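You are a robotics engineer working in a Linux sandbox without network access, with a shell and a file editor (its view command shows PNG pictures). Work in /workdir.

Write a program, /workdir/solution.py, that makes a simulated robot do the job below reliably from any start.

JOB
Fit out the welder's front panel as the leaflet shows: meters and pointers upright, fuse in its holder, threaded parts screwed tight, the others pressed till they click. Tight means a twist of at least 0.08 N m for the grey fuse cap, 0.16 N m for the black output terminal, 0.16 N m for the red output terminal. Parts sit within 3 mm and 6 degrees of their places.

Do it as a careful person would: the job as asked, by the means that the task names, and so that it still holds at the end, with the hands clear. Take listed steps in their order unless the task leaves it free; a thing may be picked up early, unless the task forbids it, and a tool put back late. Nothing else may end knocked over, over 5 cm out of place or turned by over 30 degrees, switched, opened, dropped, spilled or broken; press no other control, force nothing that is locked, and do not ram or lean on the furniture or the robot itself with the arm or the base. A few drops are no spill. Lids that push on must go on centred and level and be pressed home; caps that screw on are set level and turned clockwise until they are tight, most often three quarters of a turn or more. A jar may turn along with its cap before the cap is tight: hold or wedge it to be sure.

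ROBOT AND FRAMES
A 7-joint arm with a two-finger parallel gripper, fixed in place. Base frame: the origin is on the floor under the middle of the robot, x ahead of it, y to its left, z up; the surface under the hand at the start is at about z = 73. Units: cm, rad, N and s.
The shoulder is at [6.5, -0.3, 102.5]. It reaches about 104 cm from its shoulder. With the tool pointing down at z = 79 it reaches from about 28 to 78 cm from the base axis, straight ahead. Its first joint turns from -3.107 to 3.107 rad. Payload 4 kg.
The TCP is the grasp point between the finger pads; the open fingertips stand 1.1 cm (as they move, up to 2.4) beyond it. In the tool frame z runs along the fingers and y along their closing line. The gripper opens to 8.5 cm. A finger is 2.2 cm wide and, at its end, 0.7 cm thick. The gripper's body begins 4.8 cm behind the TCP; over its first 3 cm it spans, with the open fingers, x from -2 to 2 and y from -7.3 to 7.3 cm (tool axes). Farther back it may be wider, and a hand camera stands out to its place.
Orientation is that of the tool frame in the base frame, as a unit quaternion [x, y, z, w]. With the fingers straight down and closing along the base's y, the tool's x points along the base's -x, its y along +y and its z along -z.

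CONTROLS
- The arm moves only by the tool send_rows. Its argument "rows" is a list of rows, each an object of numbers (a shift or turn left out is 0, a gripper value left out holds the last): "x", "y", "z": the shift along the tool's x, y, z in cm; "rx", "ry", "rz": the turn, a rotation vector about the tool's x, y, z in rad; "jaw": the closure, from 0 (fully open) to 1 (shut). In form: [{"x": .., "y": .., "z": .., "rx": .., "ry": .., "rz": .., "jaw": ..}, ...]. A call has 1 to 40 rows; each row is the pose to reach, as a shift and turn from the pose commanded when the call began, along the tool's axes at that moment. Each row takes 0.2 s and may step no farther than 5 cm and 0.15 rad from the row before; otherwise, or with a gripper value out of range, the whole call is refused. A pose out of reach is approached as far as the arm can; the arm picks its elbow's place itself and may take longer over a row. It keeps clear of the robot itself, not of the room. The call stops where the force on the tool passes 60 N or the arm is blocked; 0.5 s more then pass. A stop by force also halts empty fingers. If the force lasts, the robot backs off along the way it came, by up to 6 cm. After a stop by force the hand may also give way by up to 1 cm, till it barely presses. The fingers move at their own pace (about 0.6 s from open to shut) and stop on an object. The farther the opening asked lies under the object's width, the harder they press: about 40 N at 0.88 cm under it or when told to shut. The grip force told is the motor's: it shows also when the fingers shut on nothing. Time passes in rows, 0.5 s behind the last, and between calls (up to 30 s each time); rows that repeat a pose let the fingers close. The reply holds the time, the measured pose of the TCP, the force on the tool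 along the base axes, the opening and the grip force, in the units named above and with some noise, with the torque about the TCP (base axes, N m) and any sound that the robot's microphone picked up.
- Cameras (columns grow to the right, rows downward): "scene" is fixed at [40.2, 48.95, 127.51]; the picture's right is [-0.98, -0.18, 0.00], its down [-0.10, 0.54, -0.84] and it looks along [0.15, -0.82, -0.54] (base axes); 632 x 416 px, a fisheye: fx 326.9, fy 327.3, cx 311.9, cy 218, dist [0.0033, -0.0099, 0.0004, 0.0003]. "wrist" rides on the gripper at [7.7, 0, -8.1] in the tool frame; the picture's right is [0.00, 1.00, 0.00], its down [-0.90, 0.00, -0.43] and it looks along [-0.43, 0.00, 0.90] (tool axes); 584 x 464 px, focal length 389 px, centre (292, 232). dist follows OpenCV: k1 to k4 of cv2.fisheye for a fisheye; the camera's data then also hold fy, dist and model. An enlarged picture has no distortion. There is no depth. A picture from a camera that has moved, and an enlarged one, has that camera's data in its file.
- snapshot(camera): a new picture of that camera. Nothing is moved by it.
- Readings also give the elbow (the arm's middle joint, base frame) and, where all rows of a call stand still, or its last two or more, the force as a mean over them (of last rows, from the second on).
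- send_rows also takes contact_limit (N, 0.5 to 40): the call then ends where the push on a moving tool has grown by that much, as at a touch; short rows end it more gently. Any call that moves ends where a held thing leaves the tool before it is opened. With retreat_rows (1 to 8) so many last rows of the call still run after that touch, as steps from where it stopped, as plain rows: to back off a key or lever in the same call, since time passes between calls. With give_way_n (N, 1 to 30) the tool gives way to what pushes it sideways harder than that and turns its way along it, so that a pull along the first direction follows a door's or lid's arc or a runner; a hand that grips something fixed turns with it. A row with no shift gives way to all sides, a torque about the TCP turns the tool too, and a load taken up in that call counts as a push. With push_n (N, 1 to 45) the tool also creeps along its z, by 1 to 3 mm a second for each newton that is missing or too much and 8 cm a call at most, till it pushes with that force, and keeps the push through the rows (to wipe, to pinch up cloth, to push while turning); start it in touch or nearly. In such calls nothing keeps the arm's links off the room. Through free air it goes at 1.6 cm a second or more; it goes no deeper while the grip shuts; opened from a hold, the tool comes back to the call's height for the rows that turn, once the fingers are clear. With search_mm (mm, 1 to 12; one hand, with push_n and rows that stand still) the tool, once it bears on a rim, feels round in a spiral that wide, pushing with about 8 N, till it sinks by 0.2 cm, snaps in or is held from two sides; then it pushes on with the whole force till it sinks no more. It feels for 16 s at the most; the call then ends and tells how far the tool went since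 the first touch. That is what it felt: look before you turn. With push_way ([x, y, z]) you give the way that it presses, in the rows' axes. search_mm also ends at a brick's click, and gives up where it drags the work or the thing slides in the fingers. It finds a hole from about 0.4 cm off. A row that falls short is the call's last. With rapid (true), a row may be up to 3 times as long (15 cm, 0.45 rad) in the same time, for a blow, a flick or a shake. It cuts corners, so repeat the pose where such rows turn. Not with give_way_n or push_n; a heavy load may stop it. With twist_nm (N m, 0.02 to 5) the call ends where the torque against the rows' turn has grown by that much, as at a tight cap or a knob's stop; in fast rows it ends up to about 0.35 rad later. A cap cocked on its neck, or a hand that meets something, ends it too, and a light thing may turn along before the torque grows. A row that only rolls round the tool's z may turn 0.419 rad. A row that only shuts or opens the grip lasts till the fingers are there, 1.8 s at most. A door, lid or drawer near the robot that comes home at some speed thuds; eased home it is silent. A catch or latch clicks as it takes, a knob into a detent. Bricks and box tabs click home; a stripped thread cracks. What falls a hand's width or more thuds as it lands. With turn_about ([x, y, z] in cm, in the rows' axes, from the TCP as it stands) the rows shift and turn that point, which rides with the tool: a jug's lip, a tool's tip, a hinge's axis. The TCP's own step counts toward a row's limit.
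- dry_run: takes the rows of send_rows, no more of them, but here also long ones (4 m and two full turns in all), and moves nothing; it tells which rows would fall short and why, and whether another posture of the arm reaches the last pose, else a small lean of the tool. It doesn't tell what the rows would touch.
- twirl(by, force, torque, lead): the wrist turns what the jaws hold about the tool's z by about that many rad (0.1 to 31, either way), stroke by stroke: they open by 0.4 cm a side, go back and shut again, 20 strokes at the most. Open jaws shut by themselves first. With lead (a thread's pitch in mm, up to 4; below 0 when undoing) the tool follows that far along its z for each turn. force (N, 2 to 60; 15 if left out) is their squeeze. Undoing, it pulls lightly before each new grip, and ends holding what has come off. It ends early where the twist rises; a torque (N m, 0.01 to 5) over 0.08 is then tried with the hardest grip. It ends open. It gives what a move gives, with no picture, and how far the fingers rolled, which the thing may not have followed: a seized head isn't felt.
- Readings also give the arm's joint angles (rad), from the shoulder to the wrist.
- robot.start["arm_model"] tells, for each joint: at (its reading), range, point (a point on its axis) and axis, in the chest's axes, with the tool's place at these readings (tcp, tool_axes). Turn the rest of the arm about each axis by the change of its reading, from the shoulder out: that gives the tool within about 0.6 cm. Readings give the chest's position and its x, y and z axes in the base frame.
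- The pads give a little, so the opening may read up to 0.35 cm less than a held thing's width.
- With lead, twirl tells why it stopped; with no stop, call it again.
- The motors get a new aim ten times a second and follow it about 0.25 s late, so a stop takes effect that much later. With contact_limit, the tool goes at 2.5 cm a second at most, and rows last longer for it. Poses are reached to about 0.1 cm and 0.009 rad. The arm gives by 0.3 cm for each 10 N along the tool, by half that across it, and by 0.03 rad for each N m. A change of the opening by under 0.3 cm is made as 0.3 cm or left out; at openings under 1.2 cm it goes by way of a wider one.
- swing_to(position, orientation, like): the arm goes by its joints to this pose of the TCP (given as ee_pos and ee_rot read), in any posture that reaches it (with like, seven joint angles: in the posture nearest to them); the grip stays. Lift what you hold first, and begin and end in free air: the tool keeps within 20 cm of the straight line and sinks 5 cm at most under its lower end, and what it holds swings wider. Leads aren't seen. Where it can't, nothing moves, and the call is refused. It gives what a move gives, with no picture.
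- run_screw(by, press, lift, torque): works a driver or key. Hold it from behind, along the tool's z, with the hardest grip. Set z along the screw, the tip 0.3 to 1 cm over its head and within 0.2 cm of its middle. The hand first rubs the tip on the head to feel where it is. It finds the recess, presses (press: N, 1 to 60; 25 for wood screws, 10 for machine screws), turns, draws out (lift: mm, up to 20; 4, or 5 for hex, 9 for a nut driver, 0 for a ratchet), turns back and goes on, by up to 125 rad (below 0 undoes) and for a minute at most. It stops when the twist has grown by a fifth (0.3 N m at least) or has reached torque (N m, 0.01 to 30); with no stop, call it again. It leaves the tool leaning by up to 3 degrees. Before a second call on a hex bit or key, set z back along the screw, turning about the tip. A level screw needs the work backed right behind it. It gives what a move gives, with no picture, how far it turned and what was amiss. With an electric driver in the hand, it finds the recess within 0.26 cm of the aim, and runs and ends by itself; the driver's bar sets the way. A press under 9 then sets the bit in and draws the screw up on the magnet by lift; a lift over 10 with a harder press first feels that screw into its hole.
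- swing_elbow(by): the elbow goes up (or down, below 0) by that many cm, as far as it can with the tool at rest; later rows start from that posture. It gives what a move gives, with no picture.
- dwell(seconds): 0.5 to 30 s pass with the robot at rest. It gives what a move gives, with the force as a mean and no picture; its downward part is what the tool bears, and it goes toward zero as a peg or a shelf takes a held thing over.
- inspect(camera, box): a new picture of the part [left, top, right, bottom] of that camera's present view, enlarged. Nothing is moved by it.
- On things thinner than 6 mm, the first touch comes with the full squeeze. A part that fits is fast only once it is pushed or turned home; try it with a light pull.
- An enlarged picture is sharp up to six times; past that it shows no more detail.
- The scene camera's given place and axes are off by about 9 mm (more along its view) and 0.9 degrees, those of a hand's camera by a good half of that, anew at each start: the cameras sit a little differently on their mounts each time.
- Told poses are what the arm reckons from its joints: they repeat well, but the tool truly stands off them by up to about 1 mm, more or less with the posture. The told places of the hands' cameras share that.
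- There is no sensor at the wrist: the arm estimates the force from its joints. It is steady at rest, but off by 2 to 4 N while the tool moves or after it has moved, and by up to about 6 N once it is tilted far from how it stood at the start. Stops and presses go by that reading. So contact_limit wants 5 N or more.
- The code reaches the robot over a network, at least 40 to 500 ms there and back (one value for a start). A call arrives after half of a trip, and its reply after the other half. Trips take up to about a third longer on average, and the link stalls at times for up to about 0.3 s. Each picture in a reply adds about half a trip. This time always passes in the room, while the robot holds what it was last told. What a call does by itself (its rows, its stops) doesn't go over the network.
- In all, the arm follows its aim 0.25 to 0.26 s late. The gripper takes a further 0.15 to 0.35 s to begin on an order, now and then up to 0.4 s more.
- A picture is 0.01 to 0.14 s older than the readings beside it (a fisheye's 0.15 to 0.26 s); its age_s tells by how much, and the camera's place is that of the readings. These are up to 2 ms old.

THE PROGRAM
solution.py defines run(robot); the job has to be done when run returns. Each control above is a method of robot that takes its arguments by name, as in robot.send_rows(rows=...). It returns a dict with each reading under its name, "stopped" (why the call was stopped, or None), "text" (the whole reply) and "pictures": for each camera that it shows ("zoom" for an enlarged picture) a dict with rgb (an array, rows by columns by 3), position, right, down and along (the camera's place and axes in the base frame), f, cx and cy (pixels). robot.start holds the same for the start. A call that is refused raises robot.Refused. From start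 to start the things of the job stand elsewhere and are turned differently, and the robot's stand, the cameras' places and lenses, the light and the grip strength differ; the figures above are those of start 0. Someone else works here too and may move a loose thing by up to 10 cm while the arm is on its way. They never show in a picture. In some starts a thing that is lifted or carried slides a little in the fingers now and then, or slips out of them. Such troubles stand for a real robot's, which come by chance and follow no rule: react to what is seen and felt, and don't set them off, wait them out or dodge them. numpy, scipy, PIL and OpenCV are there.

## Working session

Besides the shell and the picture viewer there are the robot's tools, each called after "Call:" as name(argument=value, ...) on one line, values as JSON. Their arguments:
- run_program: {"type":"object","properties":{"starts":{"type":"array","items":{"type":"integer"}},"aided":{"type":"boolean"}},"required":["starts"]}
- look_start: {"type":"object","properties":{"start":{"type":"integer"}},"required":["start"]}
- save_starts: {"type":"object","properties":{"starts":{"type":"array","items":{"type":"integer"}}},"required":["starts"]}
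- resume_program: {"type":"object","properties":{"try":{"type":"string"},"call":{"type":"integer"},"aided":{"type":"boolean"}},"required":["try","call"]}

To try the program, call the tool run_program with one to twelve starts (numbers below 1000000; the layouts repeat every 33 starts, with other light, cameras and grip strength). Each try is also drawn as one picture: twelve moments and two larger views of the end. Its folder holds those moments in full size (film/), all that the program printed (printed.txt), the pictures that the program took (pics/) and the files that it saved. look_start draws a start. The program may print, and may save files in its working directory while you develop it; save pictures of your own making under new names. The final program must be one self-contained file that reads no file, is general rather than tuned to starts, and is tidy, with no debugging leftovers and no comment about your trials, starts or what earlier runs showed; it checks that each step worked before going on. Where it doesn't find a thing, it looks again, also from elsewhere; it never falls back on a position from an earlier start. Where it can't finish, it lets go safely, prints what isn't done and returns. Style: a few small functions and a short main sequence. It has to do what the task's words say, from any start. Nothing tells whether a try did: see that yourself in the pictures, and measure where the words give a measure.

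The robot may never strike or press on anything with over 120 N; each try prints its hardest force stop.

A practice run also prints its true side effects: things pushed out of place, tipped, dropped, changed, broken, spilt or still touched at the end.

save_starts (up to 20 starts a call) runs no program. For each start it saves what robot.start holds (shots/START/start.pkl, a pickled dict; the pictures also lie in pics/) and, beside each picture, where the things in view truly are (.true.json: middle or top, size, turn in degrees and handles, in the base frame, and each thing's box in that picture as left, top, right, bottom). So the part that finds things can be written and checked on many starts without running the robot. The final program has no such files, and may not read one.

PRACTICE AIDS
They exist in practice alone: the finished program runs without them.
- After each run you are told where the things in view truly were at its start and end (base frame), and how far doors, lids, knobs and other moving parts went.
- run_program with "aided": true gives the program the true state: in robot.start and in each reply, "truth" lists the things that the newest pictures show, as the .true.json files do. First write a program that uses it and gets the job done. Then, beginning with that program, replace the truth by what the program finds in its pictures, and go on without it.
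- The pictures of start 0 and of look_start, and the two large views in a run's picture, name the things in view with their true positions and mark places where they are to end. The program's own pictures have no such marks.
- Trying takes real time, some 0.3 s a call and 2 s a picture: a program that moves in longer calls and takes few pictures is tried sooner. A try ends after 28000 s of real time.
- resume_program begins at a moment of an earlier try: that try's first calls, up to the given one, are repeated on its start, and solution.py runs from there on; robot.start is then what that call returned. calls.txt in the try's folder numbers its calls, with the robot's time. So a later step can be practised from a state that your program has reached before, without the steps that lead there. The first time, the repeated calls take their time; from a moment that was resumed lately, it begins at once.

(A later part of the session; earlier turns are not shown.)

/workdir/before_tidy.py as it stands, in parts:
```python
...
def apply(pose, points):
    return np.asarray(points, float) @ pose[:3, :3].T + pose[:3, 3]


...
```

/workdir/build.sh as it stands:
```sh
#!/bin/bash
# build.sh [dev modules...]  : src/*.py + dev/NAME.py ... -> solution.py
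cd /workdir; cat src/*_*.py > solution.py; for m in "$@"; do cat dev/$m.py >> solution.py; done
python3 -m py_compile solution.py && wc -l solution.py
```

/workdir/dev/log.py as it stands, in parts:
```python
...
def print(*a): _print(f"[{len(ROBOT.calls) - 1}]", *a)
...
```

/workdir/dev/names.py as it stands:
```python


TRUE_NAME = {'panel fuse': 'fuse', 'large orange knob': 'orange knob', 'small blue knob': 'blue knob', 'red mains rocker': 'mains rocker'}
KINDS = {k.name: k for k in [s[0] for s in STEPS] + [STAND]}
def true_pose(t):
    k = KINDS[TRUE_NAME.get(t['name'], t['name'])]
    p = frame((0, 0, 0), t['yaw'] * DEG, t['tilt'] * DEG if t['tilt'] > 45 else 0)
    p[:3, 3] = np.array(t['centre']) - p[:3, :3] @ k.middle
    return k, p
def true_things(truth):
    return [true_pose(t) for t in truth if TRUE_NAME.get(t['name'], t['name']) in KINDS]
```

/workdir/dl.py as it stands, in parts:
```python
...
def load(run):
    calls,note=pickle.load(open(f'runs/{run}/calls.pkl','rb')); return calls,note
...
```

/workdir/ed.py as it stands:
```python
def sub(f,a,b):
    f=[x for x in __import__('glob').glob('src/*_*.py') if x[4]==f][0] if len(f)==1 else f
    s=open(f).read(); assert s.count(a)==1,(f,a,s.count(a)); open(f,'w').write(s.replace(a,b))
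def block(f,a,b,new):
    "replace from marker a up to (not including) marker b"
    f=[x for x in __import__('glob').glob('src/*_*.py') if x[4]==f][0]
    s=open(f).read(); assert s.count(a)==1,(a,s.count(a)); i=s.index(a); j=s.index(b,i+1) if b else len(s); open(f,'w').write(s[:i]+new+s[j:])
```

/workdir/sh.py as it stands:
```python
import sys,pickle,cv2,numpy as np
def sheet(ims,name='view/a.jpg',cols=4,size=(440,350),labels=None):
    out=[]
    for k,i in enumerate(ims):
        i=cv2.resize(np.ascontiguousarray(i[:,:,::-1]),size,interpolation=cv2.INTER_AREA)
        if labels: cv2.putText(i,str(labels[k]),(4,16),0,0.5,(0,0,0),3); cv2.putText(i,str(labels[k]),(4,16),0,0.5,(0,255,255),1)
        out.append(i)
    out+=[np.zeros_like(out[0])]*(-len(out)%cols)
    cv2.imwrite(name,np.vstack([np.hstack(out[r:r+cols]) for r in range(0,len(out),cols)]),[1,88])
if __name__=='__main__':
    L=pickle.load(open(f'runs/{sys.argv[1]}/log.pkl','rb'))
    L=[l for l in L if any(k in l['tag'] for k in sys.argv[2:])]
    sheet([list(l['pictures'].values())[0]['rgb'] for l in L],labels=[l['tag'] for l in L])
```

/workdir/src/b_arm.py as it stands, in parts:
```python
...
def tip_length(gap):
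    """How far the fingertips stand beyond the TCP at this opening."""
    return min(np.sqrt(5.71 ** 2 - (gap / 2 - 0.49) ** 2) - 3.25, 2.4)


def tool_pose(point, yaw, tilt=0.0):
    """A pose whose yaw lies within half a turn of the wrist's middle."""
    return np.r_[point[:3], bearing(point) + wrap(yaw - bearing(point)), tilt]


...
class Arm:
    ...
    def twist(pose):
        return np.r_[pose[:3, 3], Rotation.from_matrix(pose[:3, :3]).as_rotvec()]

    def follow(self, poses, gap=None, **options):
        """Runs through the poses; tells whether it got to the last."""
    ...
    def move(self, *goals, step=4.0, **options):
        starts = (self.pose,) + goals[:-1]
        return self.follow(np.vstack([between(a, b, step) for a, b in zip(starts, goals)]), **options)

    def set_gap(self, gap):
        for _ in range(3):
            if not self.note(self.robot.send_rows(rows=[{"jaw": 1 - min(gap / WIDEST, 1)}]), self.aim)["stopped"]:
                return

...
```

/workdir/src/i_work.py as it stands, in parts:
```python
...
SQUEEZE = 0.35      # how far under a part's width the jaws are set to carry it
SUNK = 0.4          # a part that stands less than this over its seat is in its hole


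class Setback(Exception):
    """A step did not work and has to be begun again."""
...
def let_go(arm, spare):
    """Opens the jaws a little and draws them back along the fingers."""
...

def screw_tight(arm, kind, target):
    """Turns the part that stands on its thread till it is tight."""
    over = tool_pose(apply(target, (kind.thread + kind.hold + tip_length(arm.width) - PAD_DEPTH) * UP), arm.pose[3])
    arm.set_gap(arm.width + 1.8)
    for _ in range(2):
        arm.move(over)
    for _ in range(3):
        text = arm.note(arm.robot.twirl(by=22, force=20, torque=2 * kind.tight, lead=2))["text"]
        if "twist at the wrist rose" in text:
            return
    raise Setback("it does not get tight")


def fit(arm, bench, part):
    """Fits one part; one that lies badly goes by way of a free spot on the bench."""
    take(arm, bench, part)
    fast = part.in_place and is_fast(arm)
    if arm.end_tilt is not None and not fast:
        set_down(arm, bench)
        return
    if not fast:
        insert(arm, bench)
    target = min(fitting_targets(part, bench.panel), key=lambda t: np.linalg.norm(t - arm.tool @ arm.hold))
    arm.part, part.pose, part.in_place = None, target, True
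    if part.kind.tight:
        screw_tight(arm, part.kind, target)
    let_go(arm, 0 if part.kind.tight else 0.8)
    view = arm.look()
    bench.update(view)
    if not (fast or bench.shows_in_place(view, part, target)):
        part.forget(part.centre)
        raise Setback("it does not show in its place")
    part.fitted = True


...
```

```bash
cd /workdir && ls runs/034*/ && cat runs/034*/printed.txt | cut -c1-330 | head -80; cat dev/log.py; cat t52.py
```

```text
calls.txt
film
film.png
pics
printed.txt
solution.py
shut 176.0 0.02  [] [(78.3, 98.0)]
undo 0.06 176.4 0.1 stopped in row 3: the torque grew by the [] [(78.3, 98.0)]
undo 0.06 176.8 0.02 stopped in row 3: the torque grew by the [] [(78.3, 99.0)]
tighten 0.06 176.4 -0.13 stopped in row 2: the torque grew by the [] [(78.3, 98.0)]
tighten 0.06 176.1 -0.11 stopped in row 3: the torque grew by the [] [(78.3, 98.0)]
tighten 0.1 174.4 0.02 stopped in row 3: the torque grew by the [] [(78.3, 96.0)]
tighten 0.16 173.4 -0.08 stopped in row 3: the torque grew by the [] [(78.3, 96.0)]
tighten 0.16 172.5 0.0 stopped in row 3: the torque grew by the [] [(78.3, 95.0)]
tighten 0.24 172.0 0.02 stopped in row 3: the torque grew by the [] [(78.3, 95.0)]
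undo 0.06 172.3 0.07 stopped in row 3: the torque grew by the [] [(78.3, 95.0)]
undo 0.06 172.7 0.05 stopped in row 3: the torque grew by the [] [(78.3, 96.0)]
undo 0.06 173.1 0.01 stopped in row 3: the torque grew by the [] [(78.3, 96.0)]
twirl 165.0 -0.03 the twist at the wrist rose to the torqu ['fingers rolled: 0.035'] [(78.3, 98.0)]
twirl 156.0 0.0 the twist at the wrist rose to the torqu ['fingers rolled: 0.035'] [(78.3, 96.0)]


import pickle, time, traceback, sys
class Logged:
    def __init__(s, robot):
        s.robot, s.start, s.Refused, s.calls = robot, robot.start, robot.Refused, []
        s.calls.append(('start', {}, {k: v for k, v in robot.start.items() if k != 'pictures'}, ''))
    def __getattr__(s, name):
        def call(**kw):
            f = sys._getframe(1); where = []; part = ''
            while f and f.f_code.co_name != 'run':
                where.append(f.f_code.co_name)
                if f.f_code.co_name == 'work_on': part = f.f_locals['part'].kind.name
                f = f.f_back
            tag = part + '|' + '<'.join(w for w in where if w not in ('follow', 'move', 'go', 'fit', 'work_on'))
            try:
                r = getattr(s.robot, name)(**kw)
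            except s.Refused as e:
                s.calls.append((name, kw, {'refused': str(e)}, tag)); raise
            for p in (r.get('pictures') or {}).values(): p['call'] = len(s.calls)
            s.calls.append((name, kw, {k: v for k, v in r.items() if k != 'pictures'}, tag))
            return r
        return call
NOTE = []
def _noting(name, what):
    f = globals()[name]
    def g(*a, **k):
        r = f(*a, **k); NOTE.append((name, len(ROBOT.calls) - 1, what(r, *a))); return r
    globals()[name] = g
_noting('calibrate', lambda r, s: (r, len(s)))
_noting('find_easel', lambda r, *a: r)
_noting('see_held', lambda r, v, odds, kind, hold: (kind.name, hold, r))
_noting('choose_grip', lambda r, relief, panel, part, *a: (part.kind.name, part.pose, r and vars(r)))
_update0 = Bench.update
def _upd(self, view, *a):
    r = _update0(self, view, *a); NOTE.append(('update', view.picture['call'], [(t.kind.name, t.pose, t.fitted, t.quality) for t in self.things])); return r
Bench.update = _upd
_print = print
def print(*a): _print(f"[{len(ROBOT.calls) - 1}]", *a)
_run = run
def run(robot):
    global ROBOT
    ROBOT = Logged(robot); t = time.time(); c = time.process_time()
    try:
        _run(ROBOT)
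    except Exception:
        print(traceback.format_exc())
    pickle.dump((ROBOT.calls, NOTE), open('calls.pkl', 'wb'))
    print('real', round(time.time() - t), 'cpu', round(time.process_time() - c))
"presses: snaps heard, repeats, fuse seated, hardest force"
from dl import *
import collections
tot=collections.Counter(); fz=[]; fm=0
for d in sorted(glob.glob('runs/02[5689]*_start*'))+sorted(glob.glob('runs/03*_start*')):
    run=d[5:]
    if not os.path.exists(d+'/calls.pkl'): continue
    calls,note=load(run); f=None
    for i,c in enumerate(calls):
        r=c[2]; name=c[3].split('|')[0]
        if 'wrist_force' in r: fm=max(fm,np.linalg.norm(r['wrist_force']))
        if 'push_n' in c[1]:
            ok='snap' in r['text']; tot[name.split()[-1],c[1]['push_n'],ok]+=1
            if not ok and c[1]['push_n']>8: print(run,i,name,c[1]['push_n'],[l for l in r['text'].split('\n') if 'touch' in l or 'stop' in l])
        if name=='grey fuse cap' and 'take' in c[3] or 'let_go' in c[3] and name=='fuse':
            t=[t for t in r.get('truth',[]) if t['name']=='panel fuse']
            if t: f=(t[0]['centre'][2],t[0]['tilt'])
    fz.append(f)
print(dict(tot)); print(collections.Counter(fz),fm)
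```

```bash
cd /workdir && cat > solution.py <<'EOF'
import numpy as np
from scipy.spatial.transform import Rotation
def run(robot):
    def show(tag, r):
        T=[t for t in r.get('truth',[]) if 'black' in t['name'] and 'terminal' in t['name']]
        R=Rotation.from_quat(r['ee_rot']).as_matrix()
        print(tag, round(np.degrees(np.arctan2(R[1,1],R[0,1])),2), r['moment'][2], r['gripper_force'], (r['stopped'] or '')[:40], [l for l in r['text'].split('\n') if 'heard' in l or 'rolled' in l], [(t['centre'][2],t['yaw']) for t in T], round(r['joint angles'][6],3))
    robot.snapshot(camera='wrist')
    show('shut', robot.send_rows(rows=[{'jaw':1}]))
    for i in range(16):
        show('roll', robot.send_rows(rows=[{'rz':0.01},{'rz':0.02},{'rz':0.02},{'rz':0.02},{'rz':0.02}]))
    show('roll', robot.send_rows(rows=[{'rz':0.03*i} for i in range(1,11)]))
    show('open', robot.send_rows(rows=[{'jaw':0.4}]))
    show('wait', robot.dwell(seconds=1))
EOF
```

```text
(no output)
```

Call:
resume_program(try="028_start102", call=99, aided=true)

```text
start 102: the program ran to its end; ended at 381 s after 21 calls; force stops 0; side effects: none; picture: runs/035_start102/film.png
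truly, at the start (base frame, cm): panel fuse middle [68.7, -31.1, 74.9], turned 2.0 degrees; square ammeter middle [75.8, -23.1, 74.5], turned 36.0 degrees; round voltmeter middle [28.6, -48.9, 74.5], turned 67.0 degrees; green pilot light middle [39.2, -56.3, 74.1], turned -176.0 degrees; yellow pilot light middle [75.3, -6.6, 74.1], turned -57.0 degrees; red pilot light middle [66.6, -7.0, 74.1], turned -113.0 degrees; large orange knob middle [39.2, -44.7, 74.0], turned -36.0 degrees; small blue knob middle [29.9, -22.6, 74.0], turned -23.0 degrees; small blue knob middle [23.6, -29.7, 74.0], turned -160.0 degrees; red mains rocker middle [72.6, -14.2, 74.5], turned 76.0 degrees; remote receptacle middle [63.3, -14.0, 74.3], turned -27.0 degrees; grey fuse cap middle [19.0, -33.7, 74.3], turned 95.0 degrees; black output terminal middle [35.8, -12.2, 74.6], turned -178.0 degrees; red output terminal middle [29.7, -38.0, 74.6], turned 67.0 degrees; fuse stand middle [52.7, -6.7, 73.8], turned -135.0 degrees
truly, at the end (base frame, cm): square ammeter middle [75.8, -23.1, 74.5], turned 36.0 degrees; round voltmeter middle [28.6, -48.9, 74.5], turned 67.0 degrees; green pilot light middle [39.2, -56.3, 74.1], turned -176.0 degrees; yellow pilot light middle [75.3, -6.6, 74.1], turned -57.0 degrees; red pilot light middle [66.6, -7.0, 74.1], turned -113.0 degrees; large orange knob middle [39.2, -44.7, 74.0], turned -36.0 degrees; small blue knob middle [29.9, -22.6, 74.0], turned -23.0 degrees; small blue knob middle [23.6, -29.7, 74.0], turned -160.0 degrees; red mains rocker middle [72.6, -14.2, 74.5], turned 76.0 degrees; remote receptacle middle [63.3, -14.0, 74.3], turned -27.0 degrees; grey fuse cap middle [43.6, -25.9, 78.3], turned 98.0 degrees; black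 output terminal middle [43.8, -19.0, 77.0], turned -174.0 degrees; red output terminal middle [29.7, -38.0, 74.6], turned 67.0 degrees; fuse stand middle [52.7, -6.7, 73.8], turned -135.0 degrees; panel leaflet middle [64.6, -59.1, 86.3], turned -134.0 degrees
shut 173.19 0.13 38.7  [] [(77.0, -173.0)] -0.815
roll 172.7 0.39 38.5  [] [(77.0, -173.0)] -0.822
roll 171.72 0.68 39.1  [] [(77.0, -174.0)] -0.836
roll 170.92 0.78 38.8  [] [(77.0, -174.0)] -0.848
roll 169.45 0.69 38.4  [] [(77.0, -174.0)] -0.869
roll 168.55 0.68 38.9  [] [(77.0, -174.0)] -0.883
roll 167.25 0.58 38.3  [] [(77.0, -174.0)] -0.901
roll 166.1 0.62 39.3  [] [(77.0, -174.0)] -0.906
roll 164.88 0.57 38.9  [] [(77.0, -174.0)] -0.923
roll 163.9 0.54 38.4  [] [(77.0, -174.0)] -0.937
roll 162.5 0.47 38.9  [] [(77.0, -174.0)] -0.955
roll 161.19 0.36 38.6  [] [(77.0, -174.0)] -0.972
roll 160.21 0.41 38.2  [] [(77.0, -174.0)] -0.986
roll 158.81 0.38 38.3  [] [(77.0, -174.0)] -1.005
roll 157.16 0.29 38.5  [] [(77.0, -174.0)] -1.026
roll 156.58 0.36 38.7  [] [(77.0, -174.0)] -1.035
roll 155.5 0.47 38.2  [] [(77.0, -174.0)] -1.051
roll 138.31 0.52 39.0  [] [(77.0, -174.0)] -1.283
open 137.65 0.09 0.1  [] [(77.0, -174.0)] -1.292
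wait 137.65 0.09 0.0  [] [(77.0, -174.0)] -1.292
```

```bash
cd /workdir && sed -i "s/if 'black' in t\['name'\] and 'terminal' in t\['name'\]/if 'cap' in t['name']/" solution.py && grep -n "T=\[" solution.py
```

```text
5:        T=[t for t in r.get('truth',[]) if 'cap' in t['name']]
```

Call:
resume_program(try="028_start102", call=78, aided=true)

```text
start 102: the program ran to its end; ended at 253 s after 21 calls; force stops 0; side effects: none; picture: runs/036_start102/film.png
truly, at the start (base frame, cm): panel fuse middle [68.7, -31.1, 74.9], turned 2.0 degrees; square ammeter middle [75.8, -23.1, 74.5], turned 36.0 degrees; round voltmeter middle [28.6, -48.9, 74.5], turned 67.0 degrees; green pilot light middle [39.2, -56.3, 74.1], turned -176.0 degrees; yellow pilot light middle [75.3, -6.6, 74.1], turned -57.0 degrees; red pilot light middle [66.6, -7.0, 74.1], turned -113.0 degrees; large orange knob middle [39.2, -44.7, 74.0], turned -36.0 degrees; small blue knob middle [29.9, -22.6, 74.0], turned -23.0 degrees; small blue knob middle [23.6, -29.7, 74.0], turned -160.0 degrees; red mains rocker middle [72.6, -14.2, 74.5], turned 76.0 degrees; remote receptacle middle [63.3, -14.0, 74.3], turned -27.0 degrees; grey fuse cap middle [19.0, -33.7, 74.3], turned 95.0 degrees; black output terminal middle [35.8, -12.2, 74.6], turned -178.0 degrees; red output terminal middle [29.7, -38.0, 74.6], turned 67.0 degrees; fuse stand middle [52.7, -6.7, 73.8], turned -135.0 degrees
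truly, at the end (base frame, cm): square ammeter middle [75.8, -23.1, 74.5], turned 36.0 degrees; round voltmeter middle [28.6, -48.9, 74.5], turned 67.0 degrees; green pilot light middle [39.2, -56.3, 74.1], turned -176.0 degrees; yellow pilot light middle [75.3, -6.6, 74.1], turned -57.0 degrees; red pilot light middle [66.6, -7.0, 74.1], turned -113.0 degrees; large orange knob middle [39.2, -44.7, 74.0], turned -36.0 degrees; small blue knob middle [29.9, -22.6, 74.0], turned -23.0 degrees; small blue knob middle [23.6, -29.7, 74.0], turned -160.0 degrees; red mains rocker middle [72.6, -14.2, 74.5], turned 76.0 degrees; remote receptacle middle [63.3, -14.0, 74.3], turned -27.0 degrees; grey fuse cap middle [43.6, -25.9, 78.3], turned 95.0 degrees; black output terminal middle [35.8, -12.2, 74.6], turned -178.0 degrees; red output terminal middle [29.7, -38.0, 74.6], turned 67.0 degrees; panel leaflet middle [64.6, -59.1, 86.3], turned -134.0 degrees
shut 175.87 0.01 39.1  [] [(78.3, 98.0)] -0.653
roll 174.9 0.17 39.4  [] [(78.3, 97.0)] -0.667
roll 173.84 0.2 38.6  [] [(78.3, 96.0)] -0.681
roll 172.71 0.13 38.6  [] [(78.3, 95.0)] -0.696
roll 171.89 0.17 38.5  [] [(78.3, 95.0)] -0.707
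roll 170.67 0.3 38.9  [] [(78.3, 95.0)] -0.726
roll 169.7 0.43 38.3  [] [(78.3, 95.0)] -0.737
roll 168.56 0.36 38.9  [] [(78.3, 95.0)] -0.754
roll 167.25 0.13 39.0  [] [(78.3, 95.0)] -0.77
roll 166.35 0.37 39.1  [] [(78.3, 95.0)] -0.782
roll 164.89 0.23 39.2  [] [(78.3, 95.0)] -0.799
roll 163.9 0.3 38.6  [] [(78.3, 95.0)] -0.819
roll 162.91 0.35 38.2  [] [(78.3, 95.0)] -0.833
roll 161.45 0.36 38.3  [] [(78.3, 95.0)] -0.852
roll 160.46 0.35 39.2  [] [(78.3, 95.0)] -0.864
roll 158.91 0.3 38.7  [] [(78.3, 95.0)] -0.885
roll 158.24 0.17 39.0  [] [(78.3, 95.0)] -0.894
roll 140.93 0.31 38.5  [] [(78.3, 95.0)] -1.134
open 140.41 0.08 0.1  [] [(78.3, 95.0)] -1.15
wait 140.41 0.08 0.0  [] [(78.3, 95.0)] -1.15
```

```bash
cd /workdir && export OMP_NUM_THREADS=1 && cat > t53.py <<'EOF'
"after twirl: q7, moment z; grip strength per run"
from dl import *
for d in sorted(glob.glob('runs/02[5689]*_start*')):
    run=d[5:]
    if not os.path.exists(d+'/calls.pkl'): continue
    calls,note=load(run)
    g=max(c[2].get('gripper_force',0) for c in calls)
    out=[]
    for i,c in enumerate(calls):
        if c[0]=='twirl' and 'rose' in c[2].get('text',''):
            out.append((i,round(c[2]['joint angles'][6],2),c[2]['moment'][2],c[2]['finger_gap']))
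    print(run,g,out)
EOF
python3 t53.py; python3 - <<'EOF'
import pickle
s=pickle.load(open('/workdir/shots/0/start.pkl','rb'))
print([j['range'] for j in s['arm_model']['joints']] if 'joints' in s['arm_model'] else s['arm_model'])
EOF
```

```text
025_start1 38.1 [(69, -0.52, 0.18, 3.77), (129, -0.8, 0.24, 5.55), (149, -0.73, 0.16, 5.59)]
025_start13 40.3 [(68, -0.09, 0.02, 3.77), (113, -1.05, 0.01, 5.64), (134, -0.8, 0.03, 5.64)]
025_start14 44.2 [(68, -0.35, -0.02, 3.68), (88, -1.75, 0.01, 5.56), (111, -0.78, 0.01, 5.56)]
025_start15 43.3 [(68, -0.52, 0.15, 3.65), (102, -1.01, 0.1, 5.57), (123, -0.92, 0.05, 5.57)]
025_start16 38.3 [(80, -1.71, 0.01, 3.76), (101, -1.0, -0.15, 5.56), (121, -0.37, 0.01, 5.56)]
025_start20 38.2 [(70, 0.07, -0.03, 3.77), (92, -2.19, -0.03, 5.7), (113, -0.88, -0.08, 5.59)]
025_start23 39.0 [(68, -0.23, 0.12, 3.76), (88, -0.73, 0.04, 5.57), (109, -0.71, 0.05, 5.53)]
025_start24 40.2 [(70, -0.53, -0.06, 3.76), (103, -1.54, -0.04, 5.64), (123, -0.58, 0.0, 5.64)]
025_start26 35.5 [(68, -0.43, -0.16, 3.74), (88, -0.31, -0.01, 5.69), (108, -1.16, -0.18, 5.66)]
025_start27 44.3 [(68, -0.55, 0.02, 3.76), (88, -0.93, -0.02, 5.52), (108, -0.94, 0.07, 5.55)]
025_start28 38.8 [(67, -1.06, -0.39, 3.76), (101, -0.64, -0.25, 5.55), (121, -0.63, -0.07, 5.55)]
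025_start31 39.2 [(78, -0.38, 0.0, 3.69), (98, -0.79, -0.06, 5.55), (118, -0.71, -0.01, 5.55)]
026_start16 38.2 [(80, -1.78, 0.09, 3.76), (103, -1.04, 0.14, 5.56), (123, -0.36, -0.05, 5.56)]
026_start18 36.3 [(69, -1.12, -0.02, 3.76), (89, -0.65, -0.04, 5.56), (109, -1.55, 0.23, 5.69)]
026_start21 35.1 [(68, -0.44, -0.09, 3.74), (88, -0.11, -0.09, 5.65), (108, -1.08, -0.08, 5.62)]
026_start32 45.1 [(68, -0.52, -0.2, 3.76), (102, -1.08, -0.21, 5.64), (122, -1.33, -0.21, 5.64)]
026_start35 43.2 [(69, -0.47, 0.01, 3.76), (89, -1.02, -0.08, 5.64), (111, -0.6, 0.08, 5.57)]
026_start49 35.9 [(82, -1.71, 0.07, 3.77), (103, -1.02, -0.02, 5.57), (123, -0.37, 0.05, 5.57)]
028_start102 39.2 [(78, -0.65, 0.07, 3.78), (99, -0.85, 0.14, 5.63), (120, -0.79, 0.12, 5.63)]
028_start103 43.4 [(67, -1.65, 0.05, 3.75), (88, -1.07, -0.14, 5.64), (108, -0.27, -0.05, 5.64)]
028_start104 25.1 [(68, -0.42, 0.02, 3.74)]
028_start105 34.2 [(68, -1.99, 0.05, 3.68), (99, -1.34, -0.06, 5.68), (119, -1.33, 0.0, 5.6)]
028_start106 43.1 [(84, -0.9, -0.13, 3.76), (117, -1.71, -0.13, 5.61), (180, -1.73, -0.04, 5.57)]
028_start107 41.1 [(69, -0.28, -0.1, 3.8), (89, -0.85, -0.02, 5.52), (109, -1.08, -0.02, 5.64)]
028_start108 41.3 [(68, -0.29, 0.11, 3.76), (88, -0.94, 0.09, 5.64), (109, -0.83, 0.0, 5.55)]
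028_start109 36.1 [(68, -0.42, -0.03, 3.75), (88, -2.1, -0.02, 5.55), (109, -0.71, -0.09, 5.64)]
028_start110 32.2 [(83, -0.85, -0.03, 3.74), (142, -0.8, -0.12, 5.65), (162, -0.62, -0.07, 5.54)]
028_start111 38.8 [(68, -1.7, -0.02, 3.76), (112, -1.17, 0.07, 5.63), (133, -1.01, 0.16, 5.63)]
028_start128 43.9 [(72, -0.56, 0.08, 3.67), (104, -1.1, 0.19, 5.58), (124, -0.22, 0.06, 5.54)]
028_start50 45.0 [(67, -1.0, -0.04, 3.69), (87, -0.59, 0.11, 5.56), (107, -1.56, -0.02, 5.59)]
029_start104 40.2 [(69, -0.36, -0.03, 3.74), (102, -1.87, -0.01, 5.62), (123, -0.9, 0.14, 5.62)]
029_start112 37.5 [(68, -0.13, 0.11, 3.76), (101, -1.16, 0.02, 5.56), (122, -0.24, 0.06, 5.56)]
029_start113 39.4 [(68, -0.33, -0.09, 3.67), (88, -1.67, -0.13, 5.57), (111, -0.75, 0.07, 5.57)]
029_start114 21.1 [(68, -0.49, 0.0, 3.76), (102, -1.02, -0.02, 5.54)]
029_start117 45.2 [(68, -0.91, 0.13, 3.75), (88, -0.53, 0.0, 5.56), (108, -1.54, 0.04, 5.67)]
029_start118 35.0 [(67, -0.55, 0.07, 3.76), (100, -1.29, 0.04, 5.56), (123, -0.31, 0.12, 5.6)]
029_start119 34.4 [(67, -0.57, -0.05, 3.76), (88, -0.63, -0.05, 5.55), (108, -0.72, 0.03, 5.62)]
029_start120 41.1 [(68, -0.45, -0.05, 3.76), (88, -0.14, 0.0, 5.64), (108, -1.06, 0.06, 5.56)]
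029_start121 33.2 [(81, -2.0, 0.11, 3.74), (102, -0.7, -0.01, 5.62), (122, -0.61, 0.05, 5.62)]
029_start122 43.0 [(69, -0.47, 0.13, 3.67), (90, -0.77, 0.26, 5.56), (121, -0.64, 0.2, 5.63)]
029_start123 44.0 [(69, -0.58, 0.03, 3.76), (104, -1.51, 0.06, 5.64), (126, -0.53, -0.06, 5.64)]
029_start124 36.5 [(67, -1.32, -0.01, 3.77), (88, -0.68, 0.11, 5.69), (108, -0.77, 0.06, 5.57)]
{'at': [1.08647, 0.44174, -0.00611, 1.47358, 0.00262, 1.22592, 2.04971], 'range': [[-3.05433, 3.05433], [-2.19911, 2.19911], [-3.05433, 3.05433], [0.03491, 2.53073], [-3.05433, 3.05433], [-2.04204, 2.04204], [-3.05433, 3.05433]], 'point': [[6.0, 0.0, -12.84], [6.48, -0.25, 0.0], [11.23, 7.41, 19.02], [14.85, 15.66, 38.04], [23.31, 33.38, 31.0], [27.88, 42.24, 27.43], [27.86, 42.26, 10.68]], 'axis': [[0.0, 0.0, 1.0], [-0.885, 0.4657, 0.0], [-0.1991, -0.3783, -0.904], [-0.8875, 0.4607, 0.0026], [-0.4329, -0.8358, 0.3376], [-0.8879, 0.46, 0.0001], [-0.0001, -0.0004, 1.0]], 'slides': [False, False, False, False, False, False, False], 'tcp': [27.86, 42.26, -3.52], 'tool_axes': [[-1.0, -0.001, -0.0001], [-0.001, 1.0, 0.0004], [0.0001, 0.0004, -1.0]]}
```

```bash
cd /workdir && cat > e.py <<'EOF'
from ed import *
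block('i', 'def screw_tight', 'def fit(', '''def nip_up(arm, tight):
    """Turns on in small steps with the hardest grip, till the wrist at rest clearly feels this twist."""
    slack = arm.reply["moment"][2]
    arm.set_gap(0)
    start = arm.pose
    for turn in np.arange(0.015, 0.2, 0.015):
        arm.follow([start - [0, 0, 0, turn, 0]] * 3)
        if arm.reply["moment"][2] - slack > tight + TWIST_DOUBT:
            return


def screw_tight(arm, kind, target):
    """Turns the part that stands on its thread till it is tight."""
    over = tool_pose(apply(target, (kind.thread + kind.hold + tip_length(arm.width) - PAD_DEPTH) * UP), arm.pose[3])
    arm.set_gap(arm.width + 1.8)
    for _ in range(2):
        arm.move(over)
    for _ in range(3):
        text = arm.note(arm.robot.twirl(by=22, force=20, torque=2 * kind.tight, lead=2))["text"]
        if "twist at the wrist rose" in text:
            return nip_up(arm, kind.tight)
    raise Setback("it does not get tight")


''')
sub('i', '''SUNK = 0.4          # a part that stands less than this over its seat is in its hole
''', '''SUNK = 0.4          # a part that stands less than this over its seat is in its hole
TWIST_DOUBT = 0.3   # N m by which the joints' friction may mislead the wrist
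''')
sub('i', 'let_go(arm, 0 if part.kind.tight else 0.8)', 'let_go(arm, 0.8)')
EOF
python3 e.py && sed -n '/^def nip_up/,/^def recover/p' src/i_work.py && ./build.sh log
```

```text
def nip_up(arm, tight):
    """Turns on in small steps with the hardest grip, till the wrist at rest clearly feels this twist."""
    slack = arm.reply["moment"][2]
    arm.set_gap(0)
    start = arm.pose
    for turn in np.arange(0.015, 0.2, 0.015):
        arm.follow([start - [0, 0, 0, turn, 0]] * 3)
        if arm.reply["moment"][2] - slack > tight + TWIST_DOUBT:
            return


def screw_tight(arm, kind, target):
    """Turns the part that stands on its thread till it is tight."""
    over = tool_pose(apply(target, (kind.thread + kind.hold + tip_length(arm.width) - PAD_DEPTH) * UP), arm.pose[3])
    arm.set_gap(arm.width + 1.8)
    for _ in range(2):
        arm.move(over)
    for _ in range(3):
        text = arm.note(arm.robot.twirl(by=22, force=20, torque=2 * kind.tight, lead=2))["text"]
        if "twist at the wrist rose" in text:
            return nip_up(arm, kind.tight)
    raise Setback("it does not get tight")


def fit(arm, bench, part):
    """Fits one part; one that lies badly goes by way of a free spot on the bench."""
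    take(arm, bench, part)
    fast = part.in_place and is_fast(arm)
    if arm.end_tilt is not None and not fast:
        set_down(arm, bench)
        return
    if not fast:
        insert(arm, bench)
    target = min(fitting_targets(part, bench.panel), key=lambda t: np.linalg.norm(t - arm.tool @ arm.hold))
    arm.part, part.pose, part.in_place = None, target, True
    if part.kind.tight:
        screw_tight(arm, part.kind, target)
    let_go(arm, 0.8)
    view = arm.look()
    bench.update(view)
    if not (fast or bench.shows_in_place(view, part, target)):
        part.forget(part.centre)
        raise Setback("it does not show in its place")
    part.fitted = True


def recover(arm, bench):
1546 solution.py
```

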